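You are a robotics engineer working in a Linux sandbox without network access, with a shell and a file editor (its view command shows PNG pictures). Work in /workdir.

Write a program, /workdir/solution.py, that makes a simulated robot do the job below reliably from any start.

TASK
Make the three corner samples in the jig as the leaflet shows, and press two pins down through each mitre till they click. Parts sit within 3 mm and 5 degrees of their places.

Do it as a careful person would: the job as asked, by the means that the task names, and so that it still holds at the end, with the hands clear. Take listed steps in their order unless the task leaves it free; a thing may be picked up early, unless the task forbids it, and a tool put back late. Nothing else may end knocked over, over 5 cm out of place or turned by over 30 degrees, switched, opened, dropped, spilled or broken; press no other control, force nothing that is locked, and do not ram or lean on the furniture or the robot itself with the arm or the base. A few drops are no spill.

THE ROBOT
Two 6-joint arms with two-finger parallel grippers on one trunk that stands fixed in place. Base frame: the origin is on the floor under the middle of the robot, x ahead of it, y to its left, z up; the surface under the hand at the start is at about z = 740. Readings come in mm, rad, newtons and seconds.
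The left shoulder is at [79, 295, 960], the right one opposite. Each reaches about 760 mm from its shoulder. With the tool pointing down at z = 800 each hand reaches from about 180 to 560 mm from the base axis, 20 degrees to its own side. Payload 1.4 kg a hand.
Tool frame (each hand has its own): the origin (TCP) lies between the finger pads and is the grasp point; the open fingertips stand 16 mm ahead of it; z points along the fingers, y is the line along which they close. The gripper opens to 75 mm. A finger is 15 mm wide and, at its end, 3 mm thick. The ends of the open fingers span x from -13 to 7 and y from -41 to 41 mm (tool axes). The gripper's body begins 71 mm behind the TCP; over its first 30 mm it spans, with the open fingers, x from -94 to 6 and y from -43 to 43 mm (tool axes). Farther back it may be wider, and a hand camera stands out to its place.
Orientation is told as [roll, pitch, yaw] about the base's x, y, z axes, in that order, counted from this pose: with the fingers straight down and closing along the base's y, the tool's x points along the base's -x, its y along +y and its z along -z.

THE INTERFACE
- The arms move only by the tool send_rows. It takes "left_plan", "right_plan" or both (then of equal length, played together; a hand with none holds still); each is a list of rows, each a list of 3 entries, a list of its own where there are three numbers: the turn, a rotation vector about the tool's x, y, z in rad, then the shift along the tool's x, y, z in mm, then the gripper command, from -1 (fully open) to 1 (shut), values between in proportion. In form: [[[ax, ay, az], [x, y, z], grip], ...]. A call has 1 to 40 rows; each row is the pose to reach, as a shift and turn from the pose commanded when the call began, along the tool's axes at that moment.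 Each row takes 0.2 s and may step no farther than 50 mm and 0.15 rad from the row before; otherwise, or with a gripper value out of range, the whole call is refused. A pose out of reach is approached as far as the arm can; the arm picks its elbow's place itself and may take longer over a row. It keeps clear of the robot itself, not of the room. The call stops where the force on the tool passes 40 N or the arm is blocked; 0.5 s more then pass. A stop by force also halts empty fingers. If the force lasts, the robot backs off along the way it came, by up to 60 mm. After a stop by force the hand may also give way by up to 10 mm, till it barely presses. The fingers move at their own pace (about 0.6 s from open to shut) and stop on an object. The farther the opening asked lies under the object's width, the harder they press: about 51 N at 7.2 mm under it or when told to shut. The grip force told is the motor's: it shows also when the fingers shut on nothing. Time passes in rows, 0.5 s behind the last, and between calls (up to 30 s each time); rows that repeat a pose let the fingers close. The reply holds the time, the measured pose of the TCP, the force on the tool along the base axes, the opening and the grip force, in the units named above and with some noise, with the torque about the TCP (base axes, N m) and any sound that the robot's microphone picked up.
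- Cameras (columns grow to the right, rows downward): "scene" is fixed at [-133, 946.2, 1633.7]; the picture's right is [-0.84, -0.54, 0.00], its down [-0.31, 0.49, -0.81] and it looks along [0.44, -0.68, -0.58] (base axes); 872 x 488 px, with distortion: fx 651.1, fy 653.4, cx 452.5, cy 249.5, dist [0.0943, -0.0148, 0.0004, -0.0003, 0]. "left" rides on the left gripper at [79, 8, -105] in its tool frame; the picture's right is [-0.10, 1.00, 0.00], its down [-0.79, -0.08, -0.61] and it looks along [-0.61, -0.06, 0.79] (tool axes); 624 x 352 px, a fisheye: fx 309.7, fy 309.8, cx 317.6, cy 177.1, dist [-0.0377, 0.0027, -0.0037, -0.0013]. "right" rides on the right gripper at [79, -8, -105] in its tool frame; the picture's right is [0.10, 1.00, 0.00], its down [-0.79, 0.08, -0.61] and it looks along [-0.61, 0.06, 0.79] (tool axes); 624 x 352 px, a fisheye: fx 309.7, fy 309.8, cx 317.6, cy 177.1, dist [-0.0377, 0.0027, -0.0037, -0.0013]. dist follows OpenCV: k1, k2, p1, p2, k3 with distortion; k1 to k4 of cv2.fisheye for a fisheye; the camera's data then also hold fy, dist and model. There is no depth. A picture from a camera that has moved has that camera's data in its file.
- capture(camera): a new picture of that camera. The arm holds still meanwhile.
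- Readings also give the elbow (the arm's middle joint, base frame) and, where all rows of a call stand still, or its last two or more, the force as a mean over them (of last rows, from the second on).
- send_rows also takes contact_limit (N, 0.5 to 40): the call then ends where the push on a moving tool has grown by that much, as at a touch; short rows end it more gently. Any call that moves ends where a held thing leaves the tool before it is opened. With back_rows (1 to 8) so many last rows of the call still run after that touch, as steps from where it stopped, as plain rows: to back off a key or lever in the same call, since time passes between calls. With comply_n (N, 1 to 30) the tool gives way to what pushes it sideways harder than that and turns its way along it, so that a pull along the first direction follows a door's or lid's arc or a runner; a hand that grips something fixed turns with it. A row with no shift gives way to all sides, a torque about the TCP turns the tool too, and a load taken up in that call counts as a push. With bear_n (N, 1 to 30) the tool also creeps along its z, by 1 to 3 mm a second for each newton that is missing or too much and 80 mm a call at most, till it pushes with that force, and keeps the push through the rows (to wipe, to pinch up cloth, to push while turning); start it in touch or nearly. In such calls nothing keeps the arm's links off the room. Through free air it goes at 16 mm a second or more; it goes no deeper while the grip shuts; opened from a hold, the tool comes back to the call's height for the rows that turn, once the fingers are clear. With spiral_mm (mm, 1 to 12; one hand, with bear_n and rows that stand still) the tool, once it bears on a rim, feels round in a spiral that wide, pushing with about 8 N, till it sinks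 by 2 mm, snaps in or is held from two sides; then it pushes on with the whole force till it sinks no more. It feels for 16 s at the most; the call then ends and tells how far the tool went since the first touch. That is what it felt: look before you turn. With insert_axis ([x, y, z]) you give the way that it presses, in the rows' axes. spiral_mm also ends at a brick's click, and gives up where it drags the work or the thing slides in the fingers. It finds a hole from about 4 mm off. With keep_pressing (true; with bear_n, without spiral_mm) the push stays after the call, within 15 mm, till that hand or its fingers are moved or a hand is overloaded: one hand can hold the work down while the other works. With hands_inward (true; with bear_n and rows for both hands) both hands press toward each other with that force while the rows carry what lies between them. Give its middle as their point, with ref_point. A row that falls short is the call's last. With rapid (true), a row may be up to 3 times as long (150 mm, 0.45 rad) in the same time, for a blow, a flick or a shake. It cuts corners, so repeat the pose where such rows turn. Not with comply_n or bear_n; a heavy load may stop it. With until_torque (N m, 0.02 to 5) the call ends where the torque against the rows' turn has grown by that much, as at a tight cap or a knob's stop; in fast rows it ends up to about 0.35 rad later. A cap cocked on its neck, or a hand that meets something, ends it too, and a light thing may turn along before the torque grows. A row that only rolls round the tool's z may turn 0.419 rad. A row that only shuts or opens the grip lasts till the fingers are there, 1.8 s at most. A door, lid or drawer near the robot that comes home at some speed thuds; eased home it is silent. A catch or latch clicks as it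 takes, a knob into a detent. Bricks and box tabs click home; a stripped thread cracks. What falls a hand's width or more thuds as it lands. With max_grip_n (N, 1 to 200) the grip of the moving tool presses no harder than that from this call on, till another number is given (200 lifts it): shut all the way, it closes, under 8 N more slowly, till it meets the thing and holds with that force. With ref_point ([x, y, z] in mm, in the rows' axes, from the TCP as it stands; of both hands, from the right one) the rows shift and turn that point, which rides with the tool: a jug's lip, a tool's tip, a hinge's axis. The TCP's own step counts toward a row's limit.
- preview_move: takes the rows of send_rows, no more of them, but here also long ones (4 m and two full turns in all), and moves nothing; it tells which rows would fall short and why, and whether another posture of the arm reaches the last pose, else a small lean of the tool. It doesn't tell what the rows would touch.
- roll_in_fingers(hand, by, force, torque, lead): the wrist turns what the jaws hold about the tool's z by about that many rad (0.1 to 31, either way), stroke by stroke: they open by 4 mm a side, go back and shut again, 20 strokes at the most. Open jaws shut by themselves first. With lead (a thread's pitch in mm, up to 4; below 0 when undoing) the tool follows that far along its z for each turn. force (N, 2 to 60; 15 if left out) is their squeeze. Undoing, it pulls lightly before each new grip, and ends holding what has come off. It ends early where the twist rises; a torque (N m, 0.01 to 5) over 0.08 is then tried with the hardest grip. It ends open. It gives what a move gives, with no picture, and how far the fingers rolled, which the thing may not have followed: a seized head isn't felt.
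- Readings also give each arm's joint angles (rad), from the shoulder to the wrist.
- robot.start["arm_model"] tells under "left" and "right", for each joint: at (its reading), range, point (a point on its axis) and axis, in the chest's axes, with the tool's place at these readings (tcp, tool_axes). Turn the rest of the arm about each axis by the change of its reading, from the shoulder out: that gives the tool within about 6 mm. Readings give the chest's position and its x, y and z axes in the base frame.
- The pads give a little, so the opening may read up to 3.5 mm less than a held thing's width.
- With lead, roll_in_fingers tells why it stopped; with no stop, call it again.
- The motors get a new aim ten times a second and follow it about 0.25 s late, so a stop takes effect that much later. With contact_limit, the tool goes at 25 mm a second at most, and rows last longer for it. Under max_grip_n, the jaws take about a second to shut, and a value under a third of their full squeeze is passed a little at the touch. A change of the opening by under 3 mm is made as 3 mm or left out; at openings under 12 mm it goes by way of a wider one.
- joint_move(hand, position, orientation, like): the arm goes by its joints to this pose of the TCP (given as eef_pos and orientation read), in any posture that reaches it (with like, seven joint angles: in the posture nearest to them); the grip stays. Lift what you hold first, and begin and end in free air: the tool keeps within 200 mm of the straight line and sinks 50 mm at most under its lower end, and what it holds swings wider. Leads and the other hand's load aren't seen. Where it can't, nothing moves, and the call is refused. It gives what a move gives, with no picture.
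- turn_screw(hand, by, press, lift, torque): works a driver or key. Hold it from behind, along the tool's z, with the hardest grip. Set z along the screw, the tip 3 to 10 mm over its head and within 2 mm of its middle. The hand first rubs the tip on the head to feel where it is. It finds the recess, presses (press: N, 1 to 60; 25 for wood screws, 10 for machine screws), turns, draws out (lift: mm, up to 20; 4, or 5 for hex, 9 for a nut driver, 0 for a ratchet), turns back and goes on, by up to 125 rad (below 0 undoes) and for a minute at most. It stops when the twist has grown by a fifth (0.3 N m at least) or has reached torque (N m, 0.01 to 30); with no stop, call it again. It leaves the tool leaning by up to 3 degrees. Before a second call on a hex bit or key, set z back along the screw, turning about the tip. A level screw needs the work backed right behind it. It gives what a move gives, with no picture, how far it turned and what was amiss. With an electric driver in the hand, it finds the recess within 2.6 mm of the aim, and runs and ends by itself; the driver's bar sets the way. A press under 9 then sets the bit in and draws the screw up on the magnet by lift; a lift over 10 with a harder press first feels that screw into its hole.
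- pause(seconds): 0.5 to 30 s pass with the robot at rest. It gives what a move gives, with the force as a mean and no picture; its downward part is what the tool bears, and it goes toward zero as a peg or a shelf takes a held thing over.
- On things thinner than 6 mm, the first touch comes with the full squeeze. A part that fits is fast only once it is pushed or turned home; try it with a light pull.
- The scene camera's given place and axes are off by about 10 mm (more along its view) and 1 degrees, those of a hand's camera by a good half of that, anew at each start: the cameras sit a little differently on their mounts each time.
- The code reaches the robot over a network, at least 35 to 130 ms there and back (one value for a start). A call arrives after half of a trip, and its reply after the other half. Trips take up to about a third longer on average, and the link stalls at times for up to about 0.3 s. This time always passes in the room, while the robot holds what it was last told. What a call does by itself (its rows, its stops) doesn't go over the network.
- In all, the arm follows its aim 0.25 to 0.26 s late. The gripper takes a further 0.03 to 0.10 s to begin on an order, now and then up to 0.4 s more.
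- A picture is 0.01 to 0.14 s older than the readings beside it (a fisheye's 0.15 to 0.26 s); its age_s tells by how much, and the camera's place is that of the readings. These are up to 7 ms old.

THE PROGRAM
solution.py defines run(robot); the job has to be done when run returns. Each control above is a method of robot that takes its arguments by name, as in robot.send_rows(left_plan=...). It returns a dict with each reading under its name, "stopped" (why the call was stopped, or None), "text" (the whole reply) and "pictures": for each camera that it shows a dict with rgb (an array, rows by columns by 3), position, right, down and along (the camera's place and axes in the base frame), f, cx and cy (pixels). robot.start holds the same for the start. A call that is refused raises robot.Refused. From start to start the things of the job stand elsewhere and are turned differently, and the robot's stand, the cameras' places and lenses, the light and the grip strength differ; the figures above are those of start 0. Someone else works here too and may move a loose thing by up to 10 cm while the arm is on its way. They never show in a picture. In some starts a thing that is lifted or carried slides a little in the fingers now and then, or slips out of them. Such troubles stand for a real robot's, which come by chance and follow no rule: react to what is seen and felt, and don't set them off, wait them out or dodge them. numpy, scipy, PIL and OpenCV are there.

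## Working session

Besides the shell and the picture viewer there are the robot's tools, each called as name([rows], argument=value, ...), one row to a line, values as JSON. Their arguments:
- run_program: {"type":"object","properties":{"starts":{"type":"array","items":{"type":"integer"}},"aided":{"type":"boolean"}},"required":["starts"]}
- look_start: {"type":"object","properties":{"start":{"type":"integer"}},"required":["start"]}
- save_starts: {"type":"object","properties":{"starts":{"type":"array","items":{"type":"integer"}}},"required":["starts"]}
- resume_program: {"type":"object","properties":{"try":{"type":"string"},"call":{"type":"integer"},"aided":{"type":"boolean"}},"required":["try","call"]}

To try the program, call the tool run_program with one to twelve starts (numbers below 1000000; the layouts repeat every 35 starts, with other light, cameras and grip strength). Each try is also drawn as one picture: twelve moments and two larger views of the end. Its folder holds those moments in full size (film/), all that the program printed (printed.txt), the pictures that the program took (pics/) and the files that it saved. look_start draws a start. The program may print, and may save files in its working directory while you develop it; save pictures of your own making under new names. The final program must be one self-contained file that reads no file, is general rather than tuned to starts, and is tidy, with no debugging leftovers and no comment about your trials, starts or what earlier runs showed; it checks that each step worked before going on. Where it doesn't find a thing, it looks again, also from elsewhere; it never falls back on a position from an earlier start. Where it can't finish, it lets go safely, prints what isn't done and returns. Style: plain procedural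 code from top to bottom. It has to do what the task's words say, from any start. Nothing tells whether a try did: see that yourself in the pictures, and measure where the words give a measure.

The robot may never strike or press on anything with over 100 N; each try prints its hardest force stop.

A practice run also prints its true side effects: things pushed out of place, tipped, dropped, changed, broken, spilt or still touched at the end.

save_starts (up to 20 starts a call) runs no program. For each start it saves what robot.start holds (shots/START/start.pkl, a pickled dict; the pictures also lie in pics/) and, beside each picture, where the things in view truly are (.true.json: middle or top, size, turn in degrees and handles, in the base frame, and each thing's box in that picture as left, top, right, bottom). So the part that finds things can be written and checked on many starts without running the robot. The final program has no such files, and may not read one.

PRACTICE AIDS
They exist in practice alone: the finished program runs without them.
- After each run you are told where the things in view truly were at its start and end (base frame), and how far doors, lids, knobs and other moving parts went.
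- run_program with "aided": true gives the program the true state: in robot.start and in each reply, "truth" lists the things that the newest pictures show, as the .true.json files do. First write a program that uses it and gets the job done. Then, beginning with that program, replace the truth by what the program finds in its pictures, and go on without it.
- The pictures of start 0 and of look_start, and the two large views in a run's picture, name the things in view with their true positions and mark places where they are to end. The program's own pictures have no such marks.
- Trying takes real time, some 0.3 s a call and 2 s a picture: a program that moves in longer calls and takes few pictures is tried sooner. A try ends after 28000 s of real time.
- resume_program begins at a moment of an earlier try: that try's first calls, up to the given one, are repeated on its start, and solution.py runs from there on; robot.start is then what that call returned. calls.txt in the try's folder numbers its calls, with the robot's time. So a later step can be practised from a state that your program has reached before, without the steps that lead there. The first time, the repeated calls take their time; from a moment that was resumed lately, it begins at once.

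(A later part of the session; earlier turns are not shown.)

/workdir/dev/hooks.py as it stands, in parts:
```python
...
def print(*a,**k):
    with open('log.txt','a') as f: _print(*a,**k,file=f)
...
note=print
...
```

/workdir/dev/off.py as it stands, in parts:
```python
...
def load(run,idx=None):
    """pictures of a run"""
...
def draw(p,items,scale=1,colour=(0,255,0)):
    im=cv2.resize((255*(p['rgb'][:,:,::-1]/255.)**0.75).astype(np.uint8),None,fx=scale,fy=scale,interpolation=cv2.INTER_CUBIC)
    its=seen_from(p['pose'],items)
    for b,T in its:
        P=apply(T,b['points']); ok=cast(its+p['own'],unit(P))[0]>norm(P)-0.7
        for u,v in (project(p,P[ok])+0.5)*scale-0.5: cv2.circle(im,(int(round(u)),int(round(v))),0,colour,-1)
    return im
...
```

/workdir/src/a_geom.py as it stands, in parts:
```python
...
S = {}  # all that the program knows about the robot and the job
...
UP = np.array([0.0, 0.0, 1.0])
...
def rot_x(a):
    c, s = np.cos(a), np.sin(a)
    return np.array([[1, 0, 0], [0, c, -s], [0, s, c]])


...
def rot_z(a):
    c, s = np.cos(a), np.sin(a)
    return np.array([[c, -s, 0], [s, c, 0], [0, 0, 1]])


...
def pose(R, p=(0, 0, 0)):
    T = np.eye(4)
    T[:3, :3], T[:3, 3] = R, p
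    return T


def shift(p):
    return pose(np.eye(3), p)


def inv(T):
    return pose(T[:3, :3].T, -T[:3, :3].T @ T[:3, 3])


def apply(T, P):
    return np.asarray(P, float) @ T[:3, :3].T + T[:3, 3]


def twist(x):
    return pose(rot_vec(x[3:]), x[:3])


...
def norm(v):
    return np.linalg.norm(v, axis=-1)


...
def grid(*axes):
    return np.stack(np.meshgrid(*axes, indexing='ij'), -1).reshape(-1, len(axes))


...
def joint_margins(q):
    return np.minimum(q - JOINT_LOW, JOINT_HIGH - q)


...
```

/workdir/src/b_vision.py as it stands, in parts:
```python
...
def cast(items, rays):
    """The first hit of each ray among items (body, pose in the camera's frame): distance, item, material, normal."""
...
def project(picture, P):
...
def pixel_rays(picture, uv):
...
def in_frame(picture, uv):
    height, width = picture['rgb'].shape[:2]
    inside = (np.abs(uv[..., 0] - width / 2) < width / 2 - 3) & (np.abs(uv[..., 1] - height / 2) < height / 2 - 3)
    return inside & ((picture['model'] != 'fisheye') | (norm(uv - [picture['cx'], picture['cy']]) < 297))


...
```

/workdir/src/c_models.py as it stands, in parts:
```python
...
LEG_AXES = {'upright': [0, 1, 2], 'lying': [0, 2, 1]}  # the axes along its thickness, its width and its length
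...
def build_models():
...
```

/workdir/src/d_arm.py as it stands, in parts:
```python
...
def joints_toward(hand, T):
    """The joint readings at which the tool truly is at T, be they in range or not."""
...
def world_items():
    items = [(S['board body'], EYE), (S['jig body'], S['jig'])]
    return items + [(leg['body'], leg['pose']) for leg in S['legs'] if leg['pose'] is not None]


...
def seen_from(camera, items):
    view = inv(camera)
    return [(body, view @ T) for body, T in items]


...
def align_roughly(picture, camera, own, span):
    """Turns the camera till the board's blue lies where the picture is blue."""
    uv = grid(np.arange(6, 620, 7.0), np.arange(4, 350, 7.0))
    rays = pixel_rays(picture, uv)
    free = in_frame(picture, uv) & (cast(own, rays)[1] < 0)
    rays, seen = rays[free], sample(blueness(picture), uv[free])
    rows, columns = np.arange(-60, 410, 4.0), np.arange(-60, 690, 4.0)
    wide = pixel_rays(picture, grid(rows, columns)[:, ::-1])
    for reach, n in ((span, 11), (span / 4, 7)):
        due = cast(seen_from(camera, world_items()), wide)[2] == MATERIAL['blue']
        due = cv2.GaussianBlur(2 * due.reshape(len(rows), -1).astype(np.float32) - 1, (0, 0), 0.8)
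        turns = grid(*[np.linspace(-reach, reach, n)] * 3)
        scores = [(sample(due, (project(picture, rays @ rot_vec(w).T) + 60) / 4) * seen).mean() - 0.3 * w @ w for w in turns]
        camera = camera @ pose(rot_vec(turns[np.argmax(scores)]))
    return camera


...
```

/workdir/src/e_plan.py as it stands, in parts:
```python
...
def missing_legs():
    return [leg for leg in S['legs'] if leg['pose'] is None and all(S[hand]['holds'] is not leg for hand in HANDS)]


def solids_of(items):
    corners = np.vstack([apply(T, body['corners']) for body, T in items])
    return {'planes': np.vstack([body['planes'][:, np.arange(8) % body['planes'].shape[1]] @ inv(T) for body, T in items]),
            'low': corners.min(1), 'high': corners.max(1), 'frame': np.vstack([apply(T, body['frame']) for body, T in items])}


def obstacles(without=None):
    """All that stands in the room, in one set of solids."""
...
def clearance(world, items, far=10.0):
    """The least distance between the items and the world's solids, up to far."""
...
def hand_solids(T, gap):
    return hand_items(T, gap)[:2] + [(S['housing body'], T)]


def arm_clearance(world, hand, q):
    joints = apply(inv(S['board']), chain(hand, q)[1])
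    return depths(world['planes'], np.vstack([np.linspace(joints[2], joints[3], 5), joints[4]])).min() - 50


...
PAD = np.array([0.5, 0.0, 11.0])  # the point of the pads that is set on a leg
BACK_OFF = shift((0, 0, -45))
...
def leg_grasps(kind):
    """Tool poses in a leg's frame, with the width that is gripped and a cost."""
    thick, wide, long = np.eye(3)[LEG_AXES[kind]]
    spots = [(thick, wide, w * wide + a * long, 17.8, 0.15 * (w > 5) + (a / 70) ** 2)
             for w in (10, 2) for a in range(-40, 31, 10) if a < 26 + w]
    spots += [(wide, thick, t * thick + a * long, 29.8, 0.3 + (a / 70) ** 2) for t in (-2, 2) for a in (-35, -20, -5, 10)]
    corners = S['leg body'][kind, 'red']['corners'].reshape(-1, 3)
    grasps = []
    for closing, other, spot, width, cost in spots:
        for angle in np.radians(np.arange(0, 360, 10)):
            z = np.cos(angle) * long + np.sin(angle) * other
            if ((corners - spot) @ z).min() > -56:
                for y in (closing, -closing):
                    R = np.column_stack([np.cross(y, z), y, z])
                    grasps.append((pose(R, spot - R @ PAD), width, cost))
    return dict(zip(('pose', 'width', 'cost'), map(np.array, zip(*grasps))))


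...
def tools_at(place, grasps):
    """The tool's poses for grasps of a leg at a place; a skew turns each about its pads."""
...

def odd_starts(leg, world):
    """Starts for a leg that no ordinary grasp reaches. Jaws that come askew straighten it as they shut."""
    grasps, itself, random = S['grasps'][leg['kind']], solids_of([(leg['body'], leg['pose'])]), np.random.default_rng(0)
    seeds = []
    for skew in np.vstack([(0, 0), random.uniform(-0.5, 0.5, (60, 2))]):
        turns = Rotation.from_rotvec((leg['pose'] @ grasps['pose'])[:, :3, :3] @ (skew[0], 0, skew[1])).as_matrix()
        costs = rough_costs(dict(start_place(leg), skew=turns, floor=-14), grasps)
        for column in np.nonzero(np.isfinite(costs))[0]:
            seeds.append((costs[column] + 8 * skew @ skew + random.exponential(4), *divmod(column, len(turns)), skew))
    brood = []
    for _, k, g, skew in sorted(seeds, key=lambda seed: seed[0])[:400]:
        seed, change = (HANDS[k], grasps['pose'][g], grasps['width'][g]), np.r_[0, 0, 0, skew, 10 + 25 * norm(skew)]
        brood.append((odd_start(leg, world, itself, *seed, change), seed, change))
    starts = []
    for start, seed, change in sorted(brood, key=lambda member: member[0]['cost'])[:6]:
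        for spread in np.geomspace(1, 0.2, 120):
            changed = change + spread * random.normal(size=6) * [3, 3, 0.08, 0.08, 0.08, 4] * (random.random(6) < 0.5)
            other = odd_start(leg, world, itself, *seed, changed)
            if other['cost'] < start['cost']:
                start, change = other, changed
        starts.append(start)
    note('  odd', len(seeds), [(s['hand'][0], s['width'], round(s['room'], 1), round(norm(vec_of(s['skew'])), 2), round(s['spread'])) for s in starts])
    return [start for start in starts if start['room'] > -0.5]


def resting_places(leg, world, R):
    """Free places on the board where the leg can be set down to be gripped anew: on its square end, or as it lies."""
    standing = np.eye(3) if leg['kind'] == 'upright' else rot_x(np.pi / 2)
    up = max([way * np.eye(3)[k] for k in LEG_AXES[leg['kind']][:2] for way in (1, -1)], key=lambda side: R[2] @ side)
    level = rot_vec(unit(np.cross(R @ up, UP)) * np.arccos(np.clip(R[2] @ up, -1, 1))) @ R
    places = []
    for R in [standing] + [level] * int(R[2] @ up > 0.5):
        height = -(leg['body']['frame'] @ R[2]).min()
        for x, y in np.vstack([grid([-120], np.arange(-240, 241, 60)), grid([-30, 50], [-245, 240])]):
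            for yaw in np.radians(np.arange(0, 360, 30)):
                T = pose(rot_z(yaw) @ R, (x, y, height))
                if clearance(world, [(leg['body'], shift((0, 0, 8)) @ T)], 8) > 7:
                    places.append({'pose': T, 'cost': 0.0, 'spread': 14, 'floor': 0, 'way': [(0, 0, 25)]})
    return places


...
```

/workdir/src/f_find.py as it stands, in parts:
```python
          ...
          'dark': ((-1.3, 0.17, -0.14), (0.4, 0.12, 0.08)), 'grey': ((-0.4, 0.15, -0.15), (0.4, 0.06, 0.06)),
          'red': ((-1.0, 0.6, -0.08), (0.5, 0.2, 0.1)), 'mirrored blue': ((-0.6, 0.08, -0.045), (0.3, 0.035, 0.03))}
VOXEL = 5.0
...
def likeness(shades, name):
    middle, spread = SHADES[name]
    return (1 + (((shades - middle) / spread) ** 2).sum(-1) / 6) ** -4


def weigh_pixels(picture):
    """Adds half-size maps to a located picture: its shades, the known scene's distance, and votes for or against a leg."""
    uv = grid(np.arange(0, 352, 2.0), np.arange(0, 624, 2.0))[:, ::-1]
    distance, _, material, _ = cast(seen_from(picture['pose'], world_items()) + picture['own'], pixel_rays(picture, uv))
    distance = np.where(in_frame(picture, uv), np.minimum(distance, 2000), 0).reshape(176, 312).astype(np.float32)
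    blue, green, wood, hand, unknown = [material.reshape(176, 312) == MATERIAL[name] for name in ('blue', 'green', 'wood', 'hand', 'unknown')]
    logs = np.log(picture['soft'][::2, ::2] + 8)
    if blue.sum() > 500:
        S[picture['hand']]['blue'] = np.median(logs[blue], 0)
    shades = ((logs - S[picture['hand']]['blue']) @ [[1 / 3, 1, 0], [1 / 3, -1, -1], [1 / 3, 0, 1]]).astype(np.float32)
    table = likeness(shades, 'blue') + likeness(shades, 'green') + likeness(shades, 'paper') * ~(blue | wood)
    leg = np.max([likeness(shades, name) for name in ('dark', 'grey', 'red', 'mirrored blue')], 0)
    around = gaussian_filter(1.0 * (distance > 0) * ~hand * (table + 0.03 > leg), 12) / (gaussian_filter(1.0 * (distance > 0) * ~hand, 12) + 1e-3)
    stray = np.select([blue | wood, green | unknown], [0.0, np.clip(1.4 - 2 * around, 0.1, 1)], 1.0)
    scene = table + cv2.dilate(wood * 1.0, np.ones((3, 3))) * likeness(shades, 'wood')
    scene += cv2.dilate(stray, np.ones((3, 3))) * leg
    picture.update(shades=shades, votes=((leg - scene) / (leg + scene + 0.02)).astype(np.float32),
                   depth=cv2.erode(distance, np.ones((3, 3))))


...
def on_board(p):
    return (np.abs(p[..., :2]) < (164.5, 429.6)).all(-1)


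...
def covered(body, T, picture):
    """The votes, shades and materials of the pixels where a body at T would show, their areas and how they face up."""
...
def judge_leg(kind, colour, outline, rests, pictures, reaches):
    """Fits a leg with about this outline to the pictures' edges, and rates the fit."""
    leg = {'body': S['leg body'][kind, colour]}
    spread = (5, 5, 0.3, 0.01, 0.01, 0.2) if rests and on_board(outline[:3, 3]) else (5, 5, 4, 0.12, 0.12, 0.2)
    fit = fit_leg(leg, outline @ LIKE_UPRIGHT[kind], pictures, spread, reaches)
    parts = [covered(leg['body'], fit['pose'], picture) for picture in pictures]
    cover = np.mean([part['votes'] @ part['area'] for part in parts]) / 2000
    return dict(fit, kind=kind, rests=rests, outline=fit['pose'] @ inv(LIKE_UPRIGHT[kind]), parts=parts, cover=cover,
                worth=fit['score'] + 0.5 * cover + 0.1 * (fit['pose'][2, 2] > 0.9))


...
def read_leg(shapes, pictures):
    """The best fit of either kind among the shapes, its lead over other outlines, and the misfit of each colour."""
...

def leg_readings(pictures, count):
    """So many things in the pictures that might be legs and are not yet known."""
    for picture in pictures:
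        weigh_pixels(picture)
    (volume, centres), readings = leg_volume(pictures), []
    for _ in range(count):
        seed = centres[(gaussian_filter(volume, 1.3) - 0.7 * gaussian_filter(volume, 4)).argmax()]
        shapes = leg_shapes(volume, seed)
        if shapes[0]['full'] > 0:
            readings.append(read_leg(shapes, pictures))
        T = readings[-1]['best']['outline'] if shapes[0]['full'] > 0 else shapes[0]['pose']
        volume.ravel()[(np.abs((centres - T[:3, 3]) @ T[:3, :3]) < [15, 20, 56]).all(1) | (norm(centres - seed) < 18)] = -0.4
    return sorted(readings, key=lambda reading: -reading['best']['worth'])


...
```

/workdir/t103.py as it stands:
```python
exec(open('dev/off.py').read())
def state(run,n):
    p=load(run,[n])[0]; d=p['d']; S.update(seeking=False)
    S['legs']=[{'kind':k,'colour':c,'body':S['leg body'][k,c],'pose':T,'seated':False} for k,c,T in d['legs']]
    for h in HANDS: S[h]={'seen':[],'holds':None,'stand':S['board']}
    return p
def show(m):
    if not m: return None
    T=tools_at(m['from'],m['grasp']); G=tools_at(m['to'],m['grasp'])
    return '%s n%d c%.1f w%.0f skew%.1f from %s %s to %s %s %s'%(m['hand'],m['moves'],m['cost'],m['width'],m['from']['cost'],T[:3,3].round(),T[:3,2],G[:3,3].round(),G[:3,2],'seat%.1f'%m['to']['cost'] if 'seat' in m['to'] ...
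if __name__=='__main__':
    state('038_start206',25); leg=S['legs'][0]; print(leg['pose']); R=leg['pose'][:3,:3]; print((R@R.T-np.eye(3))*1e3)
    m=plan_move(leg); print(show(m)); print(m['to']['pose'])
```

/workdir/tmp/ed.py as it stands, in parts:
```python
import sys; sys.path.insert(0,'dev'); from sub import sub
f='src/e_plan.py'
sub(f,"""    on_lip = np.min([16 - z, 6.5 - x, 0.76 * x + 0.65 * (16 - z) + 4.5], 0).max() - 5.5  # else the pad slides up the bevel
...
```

View /workdir/tmp/o.png

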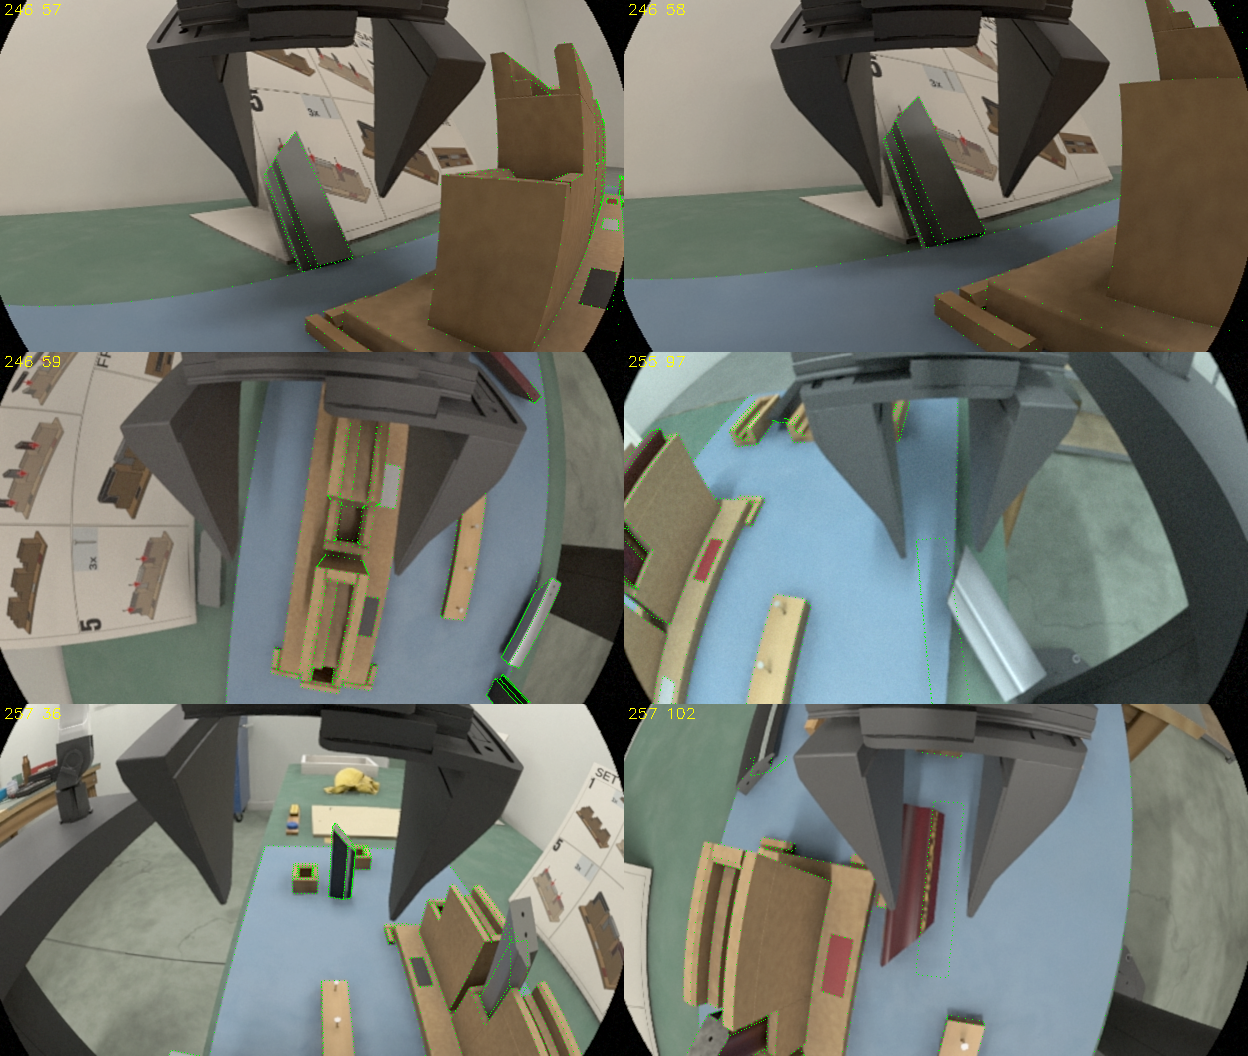

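```bash
cd /workdir; cat > t108.py <<'E'
exec(open('t103.py').read().split("if __name__")[0]); note=print
def final(run):
    s=pickle.load(open(f'runs/{run}/S.pkl','rb')); S.update(s); build_models()
    for l in S['legs']: l['body']=S['leg body'][l['kind'],l['colour']]
def terms(leg,st):
    world=obstacles(leg); itself=solids_of([(leg['body'],leg['pose'])]); T=tools_at(st,st['grasp']); hand=st['hand']; w=st['width']
    way=np.array([joints_toward(hand,t) for t in (T,T@BACK_OFF,shift(st['way'][0])@T)])
    x,_,z=apply(inv(T)@leg['pose'],grid([-0.5],[-15],np.arange(-48,19,2))[:,LEG_AXES[leg['kind']]]).T
    print(hand,T[:3,3].round(),T[:3,2],'room %.1f joints %.1f arm %.1f'%(st['room'],40*joint_margins(way).min()-1.6,arm_clearance(world,hand,way[0])+10),'lip %.1f'%np.min([16-z,6.5-x,0.76*x+0.65*(16-z)+4.5],0).max(),apply(st['grasp'],PAD)[LEG_AXES[leg['kind']]],
      [[round(clearance(world,[it],5),1) for it in hand_solids(T@shift((0,0,-b)),w+st['spread'])] for b in (0,45)],round(clearance(itself,hand_solids(T,w+st['spread']),5),1))
if __name__=='__main__':
  for run,k in (('040_start255',4),('040_start246',1),('040_start247',2)):
    final(run); leg=S['legs'][k]; print(run,leg['pose'][:3].round(2).tolist())
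    src=open('src/e_plan.py').read(); a=src.index('def odd_starts'); exec(src[a:src.index('def resting_places')].replace("if start['room'] > -0.5","").replace("    note(","    0 and note("))
    for st in odd_starts(leg,obstacles(leg))[:4]: terms(leg,st)
E
python t108.py | sed 's/np.float64//g'; python ov.py 3 0.8 040_start259:68,69,70,71,72,73 040_start255:42,43,44
```

```text
040_start255 [[0.0, -0.0, 1.0, 121.07], [0.0, 1.0, 0.0, -82.02], [-1.0, 0.0, 0.0, 9.0]]
right [121. -92.  23.] [-0.03  0.7  -0.72] room -7.8 joints -7.8 arm 19.4 lip 1.1 [-5.74  0.   -2.46] [[(-6.2), 5, (-6.7)], [(-3.9), 5, (-4.8)]] 5
right [ 121. -105.   18.] [-0.02  0.62 -0.79] room -7.8 joints -7.8 arm 22.0 lip 5.4 [  0.08   0.   -16.83] [[(-5.5), (0.9), (-7.4)], [(-2.7), 5, (-6.3)]] 5
right [ 121. -116.   12.] [-0.02  0.56 -0.83] room -7.8 joints -7.8 arm 19.7 lip 8.9 [  6.85   0.   -28.46] [[(-5.7), (-4.2), (-7.3)], [(-2.7), 5, (-5.9)]] 5
right [ 122. -114.   14.] [-0.04  0.61 -0.79] room -7.8 joints -7.8 arm 16.0 lip 6.0 [  4.48   0.   -25.79] [[(-5.6), (-4.4), (-7.4)], [(-0.7), 5, (-2.5)]] 5
040_start246 [[-0.0, -1.0, 0.08, 196.14], [0.0, -0.08, -1.0, 92.87], [1.0, -0.0, 0.0, 0.0]]
left [189. 122.  12.] [ 0.46 -0.58 -0.67] room -4.1 joints 9.8 arm 3.5 lip -2.5 [  3.9    0.   -22.86] [[(-4.0), (-3.4), (-2.2)], [5, 5, (-0.7)]] -1.4
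left [188. 128.  13.] [ 0.51 -0.54 -0.67] room -6.3 joints 15.2 arm 2.6 lip -3.5 [  5.08   0.   -30.2 ] [[(-6.3), (-5.4), (1.6)], [5, 5, (-6.0)]] 2.2
left [188. 143.  13.] [ 0.42 -0.61 -0.67] room -5.4 joints 12.3 arm 12.3 lip -3.2 [  5.35   0.   -44.04] [[(-5.4), (-2.2), (-0.7)], [5, 5, (3.5)]] -1.2
left [188. 122.  12.] [ 0.54 -0.51 -0.67] room -4.3 joints 12.9 arm 4.7 lip -2.6 [  4.1    0.   -24.15] [[(-4.3), (-3.1), (-3.6)], [5, 5, (-4.0)]] -1.5
040_start247 [[-0.0, -0.92, 0.39, 201.92], [-0.0, 0.39, 0.92, 125.07], [-1.0, 0.0, -0.0, 0.0]]
right [186.  87.  10.] [ 0.25  0.64 -0.72] room 0.7 joints 1.0 arm 20.1 lip 4.5 [ -2.04   0.   -33.57] [[(0.9), (2.8), (0.7)], [5, 5, 5]] 4.1
right [190.  97.   9.] [ 0.28  0.61 -0.74] room -1.0 joints 2.6 arm 13.9 lip 3.5 [ -1.01   0.   -23.25] [[(-1.0), 5, (1.4)], [5, 5, 5]] 4.6
right [185.  89.   9.] [ 0.34  0.58 -0.74] room -0.5 joints 12.3 arm 24.2 lip 3.9 [ -0.9    0.   -33.18] [[(-0.5), (4.3), (0.1)], [5, 5, (3.6)]] 2.8
right [192. 104.   9.] [ 0.35  0.58 -0.73] room 0.3 joints 3.4 arm 19.7 lip 4.2 [ -1.03   0.   -16.5 ] [[(0.6), (3.8), (1.1)], [5, 5, (2.1)]] 2.5
```

View /workdir/tmp/o.png

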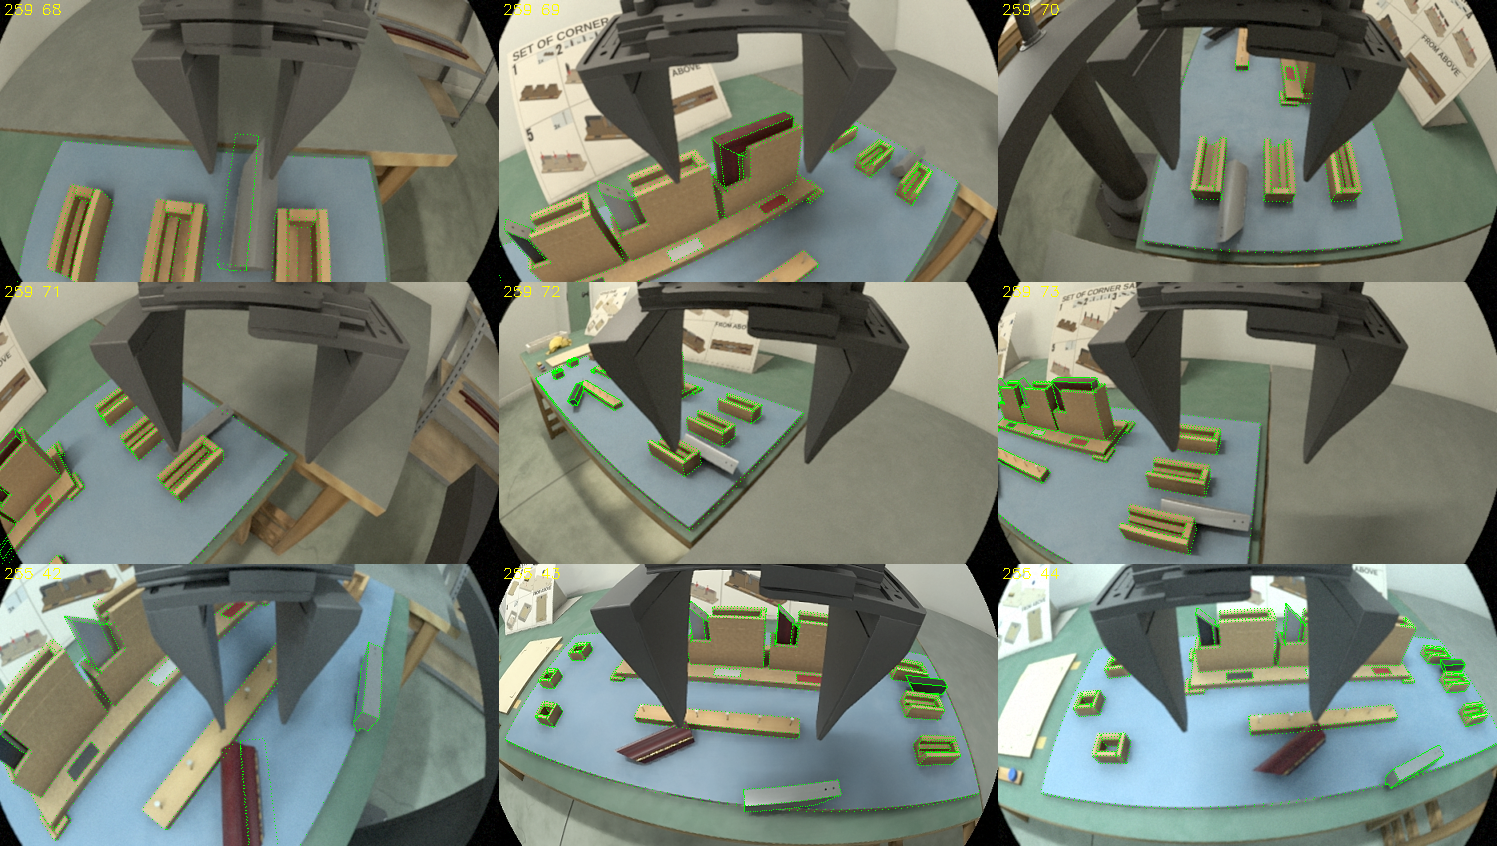

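```bash
cd /workdir; cat > t109.py <<'E'
exec(open('t103.py').read().split("if __name__")[0])
CASES=[('040_start255',range(43,47),None),('040_start255',range(98,102),(-184,-111,5)),('040_start259',range(69,73),(-52,-377,13)),('040_start246',range(3,16),(202,158,35)),('040_start257',range(39,43),(53,35,99)),('040_start259',range(52,56),(-68,-198,9)),('040_start246',range(59,63),(196,93,0))]
def case(i):
    run,idx,true=CASES[i]; L=pickle.load(open(f'runs/{run}/S.pkl','rb'))['leaflet']; pics=load(run,idx); state(run,idx[-1]); S['leaflet']=L
    if idx[0]==3:
        for l in S['legs']: l['pose']=None
    return pics,true
if __name__=='__main__':
  ims=[]
  for i in map(int,sys.argv[1:]):
    pics,true=case(i); n=len(missing_legs()); print(CASES[i],[(l['kind'],l['colour']) for l in missing_legs()] if n<6 else '')
    t=time.time(); rs=leg_readings(pics,n+3)
    for r in rs[:n+2]:
        b=r['best']
        if n<6 or norm(b['pose'][:3,3]-true)<60: print('  ',b['kind'],b['pose'][:3,3].round(),b['pose'][2,:3],'r%d s%.2f c%.2f w%.2f lead %.2f'%(b['rests'],b['score'],b['cover'],b['worth'],r['lead']),{k[0]:round(float(v),1) for k,v in r['misfits'].items()},r['views'],'other kind %.2f'%min(r[k]['worth'] for k in LEG_AXES))
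    print('   %.0fs'%(time.time()-t))
    b=min(rs,key=lambda r: norm(r['best']['pose'][:3,3]-true))['best'] if true else rs[0]['best']; row=[]
    for p in sorted(pics,key=lambda p: norm(p['pose'][:3,3]-b['pose'][:3,3])+1e3*(not in_frame(p,project(p,apply(inv(p['pose']),b['pose'][:3,3])))))[:4]:
        u,v=np.clip(project(p,apply(inv(p['pose']),b['pose'][:3,3])),0,(623,351)).astype(int)*2
        row.append(cv2.copyMakeBorder(draw(p,[(S['leg body'][b['kind'],'red'],b['pose'])],2),110,110,150,150,0)[v:v+220,u:u+300][::-1,::-1])
    ims.append(np.hstack(row))
  cv2.imwrite('tmp/o.png',np.vstack(ims))
E
python t109.py 0 1 2 3 4
```

```text
('040_start255', range(43, 47), None) [('lying', 'red')]
   upright [-112.   65.    8.] [1.   0.   0.01] r1 s0.19 c1.04 w0.71 lead 0.05 {'r': 0.0, 'g': 9.7, 'b': 8.9} 4 other kind 0.66
   lying [-107.   59.   15.] [-0.01 -0.    1.  ] r1 s0.09 c0.72 w0.55 lead 0.12 {'r': 0.0, 'g': 9.9, 'b': 9.3} 4 other kind 0.43
   upright [239. -17.  78.] [ 0.89 -0.15  0.43] r0 s0.10 c0.23 w0.21 lead 0.01 {'r': 0.5, 'g': 3.0, 'b': 3.2} 2 other kind 0.20
   6s
('040_start255', range(98, 102), (-184, -111, 5)) [('lying', 'grey')]
   lying [121. -82.   9.] [-1.  0.  0.] r1 s0.73 c0.00 w0.73 lead 0.12 {'r': 2.1, 'g': 0.8, 'b': 1.2} 3 other kind 0.06
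   upright [ 221. -160.   75.] [-0.64 -0.7   0.33] r0 s0.20 c0.19 w0.30 lead 0.05 {'r': 0.5, 'g': 3.3, 'b': 3.7} 2 other kind 0.25
   lying [238. -36.  61.] [-0.37 -0.15  0.92] r0 s0.12 c0.14 w0.29 lead 0.03 {'r': 0.0, 'g': 3.3, 'b': 3.2} 3 other kind 0.24
   7s
('040_start259', range(69, 73), (-52, -377, 13)) [('lying', 'grey')]
   lying [ -57. -365.    9.] [ 1.   -0.01 -0.02] r1 s0.25 c0.68 w0.59 lead 0.01 {'r': 2.8, 'g': 0.2, 'b': 1.8} 4 other kind 0.57
   lying [ -77. -378.   32.] [-0.23  0.05  0.97] r0 s0.13 c0.22 w0.34 lead 0.06 {'r': 2.8, 'g': 0.2, 'b': 1.8} 4 other kind 0.26
   lying [ 245. -146.   76.] [-0.88  0.39 -0.25] r0 s0.28 c0.03 w0.30 lead 0.02 {'r': 1.1, 'g': 2.9, 'b': 3.5} 4 other kind 0.28
   7s
('040_start246', range(3, 16), (202, 158, 35)) 
   13s
('040_start257', range(39, 43), (53, 35, 99)) [('upright', 'grey')]
   upright [59. 39. 51.] [0.18 0.08 0.98] r0 s0.30 c0.16 w0.48 lead 0.05 {'r': 1.9, 'g': 1.5, 'b': 2.9} 2 other kind 0.43
   upright [  -9. -192.    9.] [ 1.    0.01 -0.  ] r1 s0.31 c0.26 w0.44 lead 0.06 {'r': 0.0, 'g': 10.5, 'b': 9.4} 3 other kind 0.40
   lying [274. -50.  71.] [-0.64  0.04 -0.77] r0 s0.23 c0.16 w0.31 lead 0.01 {'r': 0.2, 'g': 3.4, 'b': 3.5} 4 other kind 0.29
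   5s
```

View /workdir/tmp/o.png

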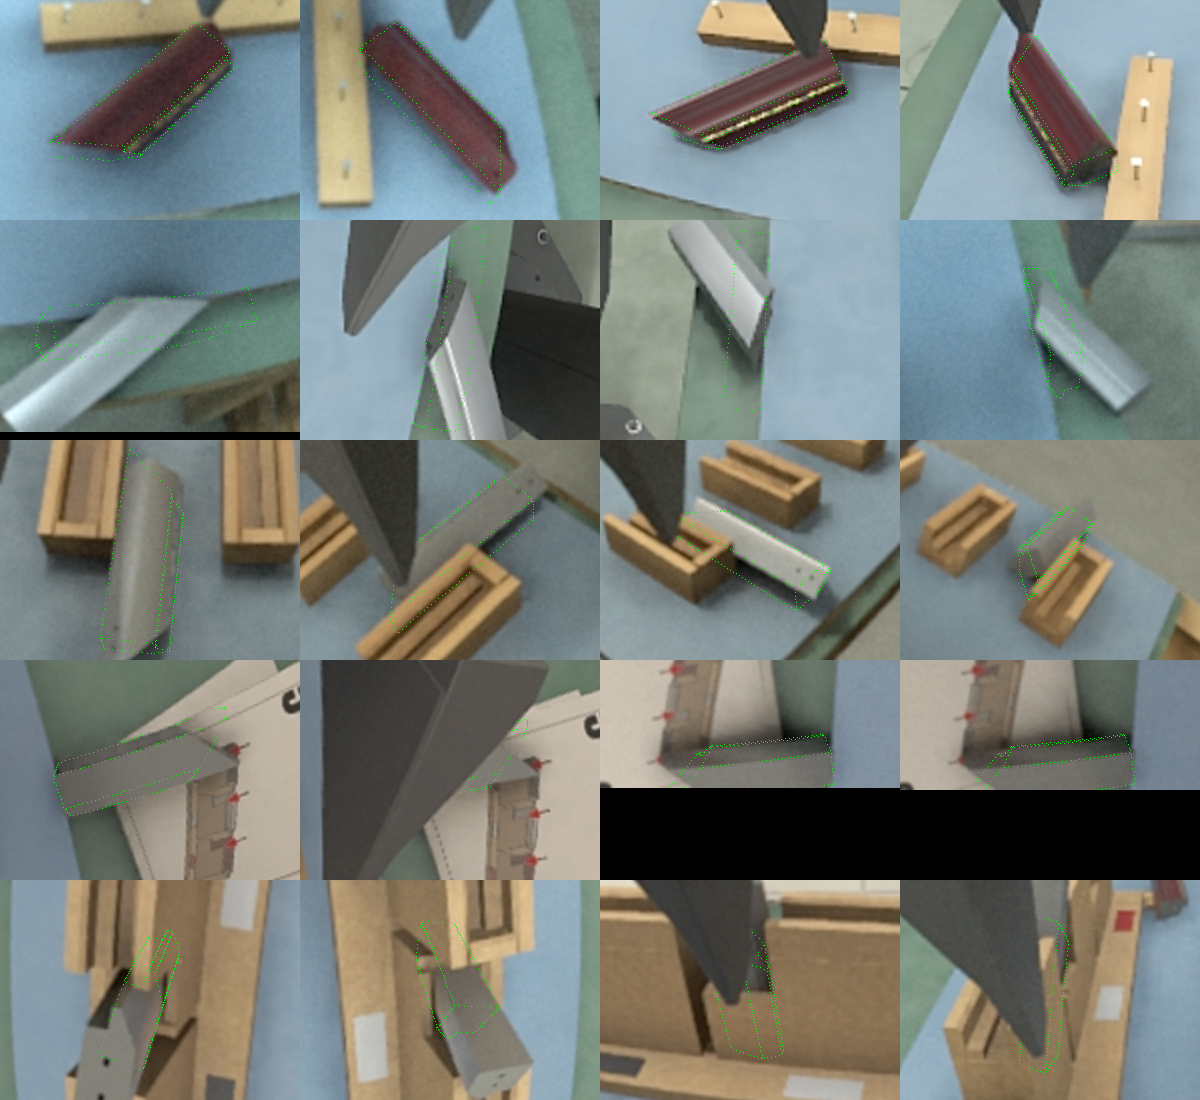

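```bash
cd /workdir; cat > tmp/ed.py <<'E'
import sys; sys.path.insert(0,'dev'); from sub import sub
f='src/f_find.py'
sub(f,"""    parts = [covered(leg['body'], fit['pose'], picture) for picture in pictures]
    cover =""","""    fit['score'] *= fit['due'] / (fit['due'] + 10)
    parts = [covered(leg['body'], fit['pose'], picture) for picture in pictures]
    cover =""")
sub(f,"""def leg_readings(pictures, count):""",'''def reread_leg(reading, pictures):
    """Tries harder on a doubtful reading: the leg may lean on something, rolled any way about its length."""
    random, T = np.random.default_rng(0), reading['best']['outline']
    outlines = [T @ pose(rot_z(roll) @ rot_x(flip)) for roll, flip in grid(np.arange(12) * np.pi / 6, (0, np.pi))]
    if abs(T[2, 2]) < 0.15:
        outlines = [shift((14 - 9 * ~on_board(T[:3, 3]) - T[2, 3]) * UP) @ outline for outline in outlines]
    for _ in range(3):
        other = read_leg([{'pose': outline, 'rests': False} for outline in [reading['best']['outline']] + outlines], pictures)
        if other['best']['worth'] < reading['best']['worth'] + 0.03:
            break
        reading = other
        outlines = [other['best']['outline'] @ twist(x) for x in random.normal(size=(12, 6)) * [2, 2, 5, 0.05, 0.05, 0.2]]
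    return reading


def leg_readings(pictures, count):''')
sub(f,"""    return sorted(readings, key=lambda reading: -reading['best']['worth'])
""","""    readings.sort(key=lambda reading: -reading['best']['worth'])
    return [reread_leg(reading, pictures) if k < count - 2 and reading['best']['score'] < 0.33 and reading['best']['cover'] > 0.1
            else reading for k, reading in enumerate(readings)]
""")
sub(f,"""    table = likeness(shades, 'blue') + likeness(shades, 'green') + likeness(shades, 'paper') * ~(blue | wood)
    leg = np.max([likeness(shades, name) for name in ('dark', 'grey', 'red', 'mirrored blue')], 0)
""","""    x, y, _ = apply(picture['pose'], rays * distance.reshape(-1, 1)).T.reshape(3, 176, 312)
    paper = likeness(shades, 'paper') * (unknown | green & ((x > 200) | (y > 430)))
    table = likeness(shades, 'blue') + likeness(shades, 'green') + paper
    leg = np.max([likeness(shades, name) for name in ('dark', 'grey', 'red', 'mirrored blue', 'glint')], 0)
""")
sub(f,"""    distance, _, material, _ = cast(seen_from(picture['pose'], world_items()) + picture['own'], pixel_rays(picture, uv))
    distance = np.where(in_frame""","""    rays = pixel_rays(picture, uv)
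    distance, _, material, _ = cast(seen_from(picture['pose'], world_items()) + picture['own'], rays)
    distance = np.where(in_frame""")
sub(f,"""(0.3, 0.035, 0.03))}""","""(0.3, 0.035, 0.03)),
          'glint': ((0.2, 0.12, -0.11), (0.25, 0.05, 0.04))}""")
E
python tmp/ed.py; python t109.py 0 1 2 3 5 6
```

```text
('040_start255', range(43, 47), None) [('lying', 'red')]
   lying [-113.   64.   12.] [-0.81  0.01  0.59] r0 s0.46 c1.02 w0.97 lead 0.20 {'r': 0.0, 'g': 9.6, 'b': 9.0} 4 other kind 0.83
   lying [-113.   64.   12.] [-0.81  0.    0.59] r0 s0.46 c1.02 w0.97 lead 0.15 {'r': 0.0, 'g': 9.6, 'b': 9.0} 4 other kind 0.82
   upright [239. -17.  78.] [ 0.89 -0.15  0.43] r0 s0.09 c0.23 w0.21 lead 0.01 {'r': 0.5, 'g': 3.0, 'b': 3.2} 2 other kind 0.20
   15s
('040_start255', range(98, 102), (-184, -111, 5)) [('lying', 'grey')]
   lying [-184. -110.    4.] [-0.98  0.12 -0.18] r1 s0.48 c0.23 w0.59 lead 0.27 {'r': 3.1, 'g': 0.0, 'b': 2.5} 4 other kind 0.54
   lying [121. -82.   9.] [-1.  0.  0.] r1 s0.51 c0.00 w0.51 lead 0.10 {'r': 2.1, 'g': 0.8, 'b': 1.2} 3 other kind 0.01
   upright [ 221. -160.   75.] [-0.64 -0.7   0.33] r0 s0.19 c0.19 w0.29 lead 0.04 {'r': 0.5, 'g': 3.3, 'b': 3.7} 2 other kind 0.25
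   6s
('040_start259', range(69, 73), (-52, -377, 13)) [('lying', 'grey')]
   lying [ -57. -365.    8.] [ 1.   -0.02 -0.06] r0 s0.30 c0.84 w0.71 lead 0.02 {'r': 2.8, 'g': 0.3, 'b': 1.7} 3 other kind 0.69
   lying [ -78. -384.   32.] [0.3  0.19 0.93] r0 s0.14 c0.25 w0.36 lead 0.00 {'r': 2.9, 'g': 0.2, 'b': 1.8} 3 other kind 0.31
   lying [ 245. -146.   76.] [-0.88  0.39 -0.25] r0 s0.26 c0.03 w0.27 lead 0.01 {'r': 1.1, 'g': 2.9, 'b': 3.5} 4 other kind 0.26
   12s
('040_start246', range(3, 16), (202, 158, 35)) 
   upright [202. 156.  29.] [-0.63  0.21  0.75] r0 s0.22 c0.24 w0.34 lead 0.01 {'r': 3.1, 'g': 0.0, 'b': 2.4} 5 other kind 0.33
   21s
('040_start259', range(52, 56), (-68, -198, 9)) [('lying', 'red')]
   lying [ -49. -198.    8.] [-1.    0.01 -0.02] r1 s0.56 c0.82 w0.98 lead 0.24 {'r': 0.0, 'g': 10.6, 'b': 9.8} 4 other kind 0.78
   upright [ -91. -385.   50.] [-0. -0.  1.] r1 s0.11 c0.03 w0.23 lead 0.02 {'r': 3.9, 'g': 0.0, 'b': 3.8} 3 other kind 0.12
   lying [ -64. -377.    9.] [ 1.  0. -0.] r1 s0.07 c0.30 w0.22 lead 0.22 {'r': 2.7, 'g': 1.1, 'b': 0.9} 2 other kind 0.18
   5s
('040_start246', range(59, 63), (196, 93, 0)) [('upright', 'grey')]
   upright [196.  93.  -1.] [ 1.   -0.01  0.  ] r1 s0.41 c0.42 w0.62 lead 0.13 {'r': 3.0, 'g': 0.2, 'b': 1.8} 4 other kind 0.57
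   upright [196.  93.  -1.] [ 1.   -0.01  0.  ] r0 s0.41 c0.42 w0.62 lead 0.09 {'r': 3.0, 'g': 0.2, 'b': 1.8} 4 other kind 0.57
   lying [255. -13.  70.] [ 0.5  -0.51  0.69] r0 s0.13 c0.28 w0.27 lead 0.05 {'r': 0.0, 'g': 3.2, 'b': 3.0} 3 other kind 0.22
   10s
```

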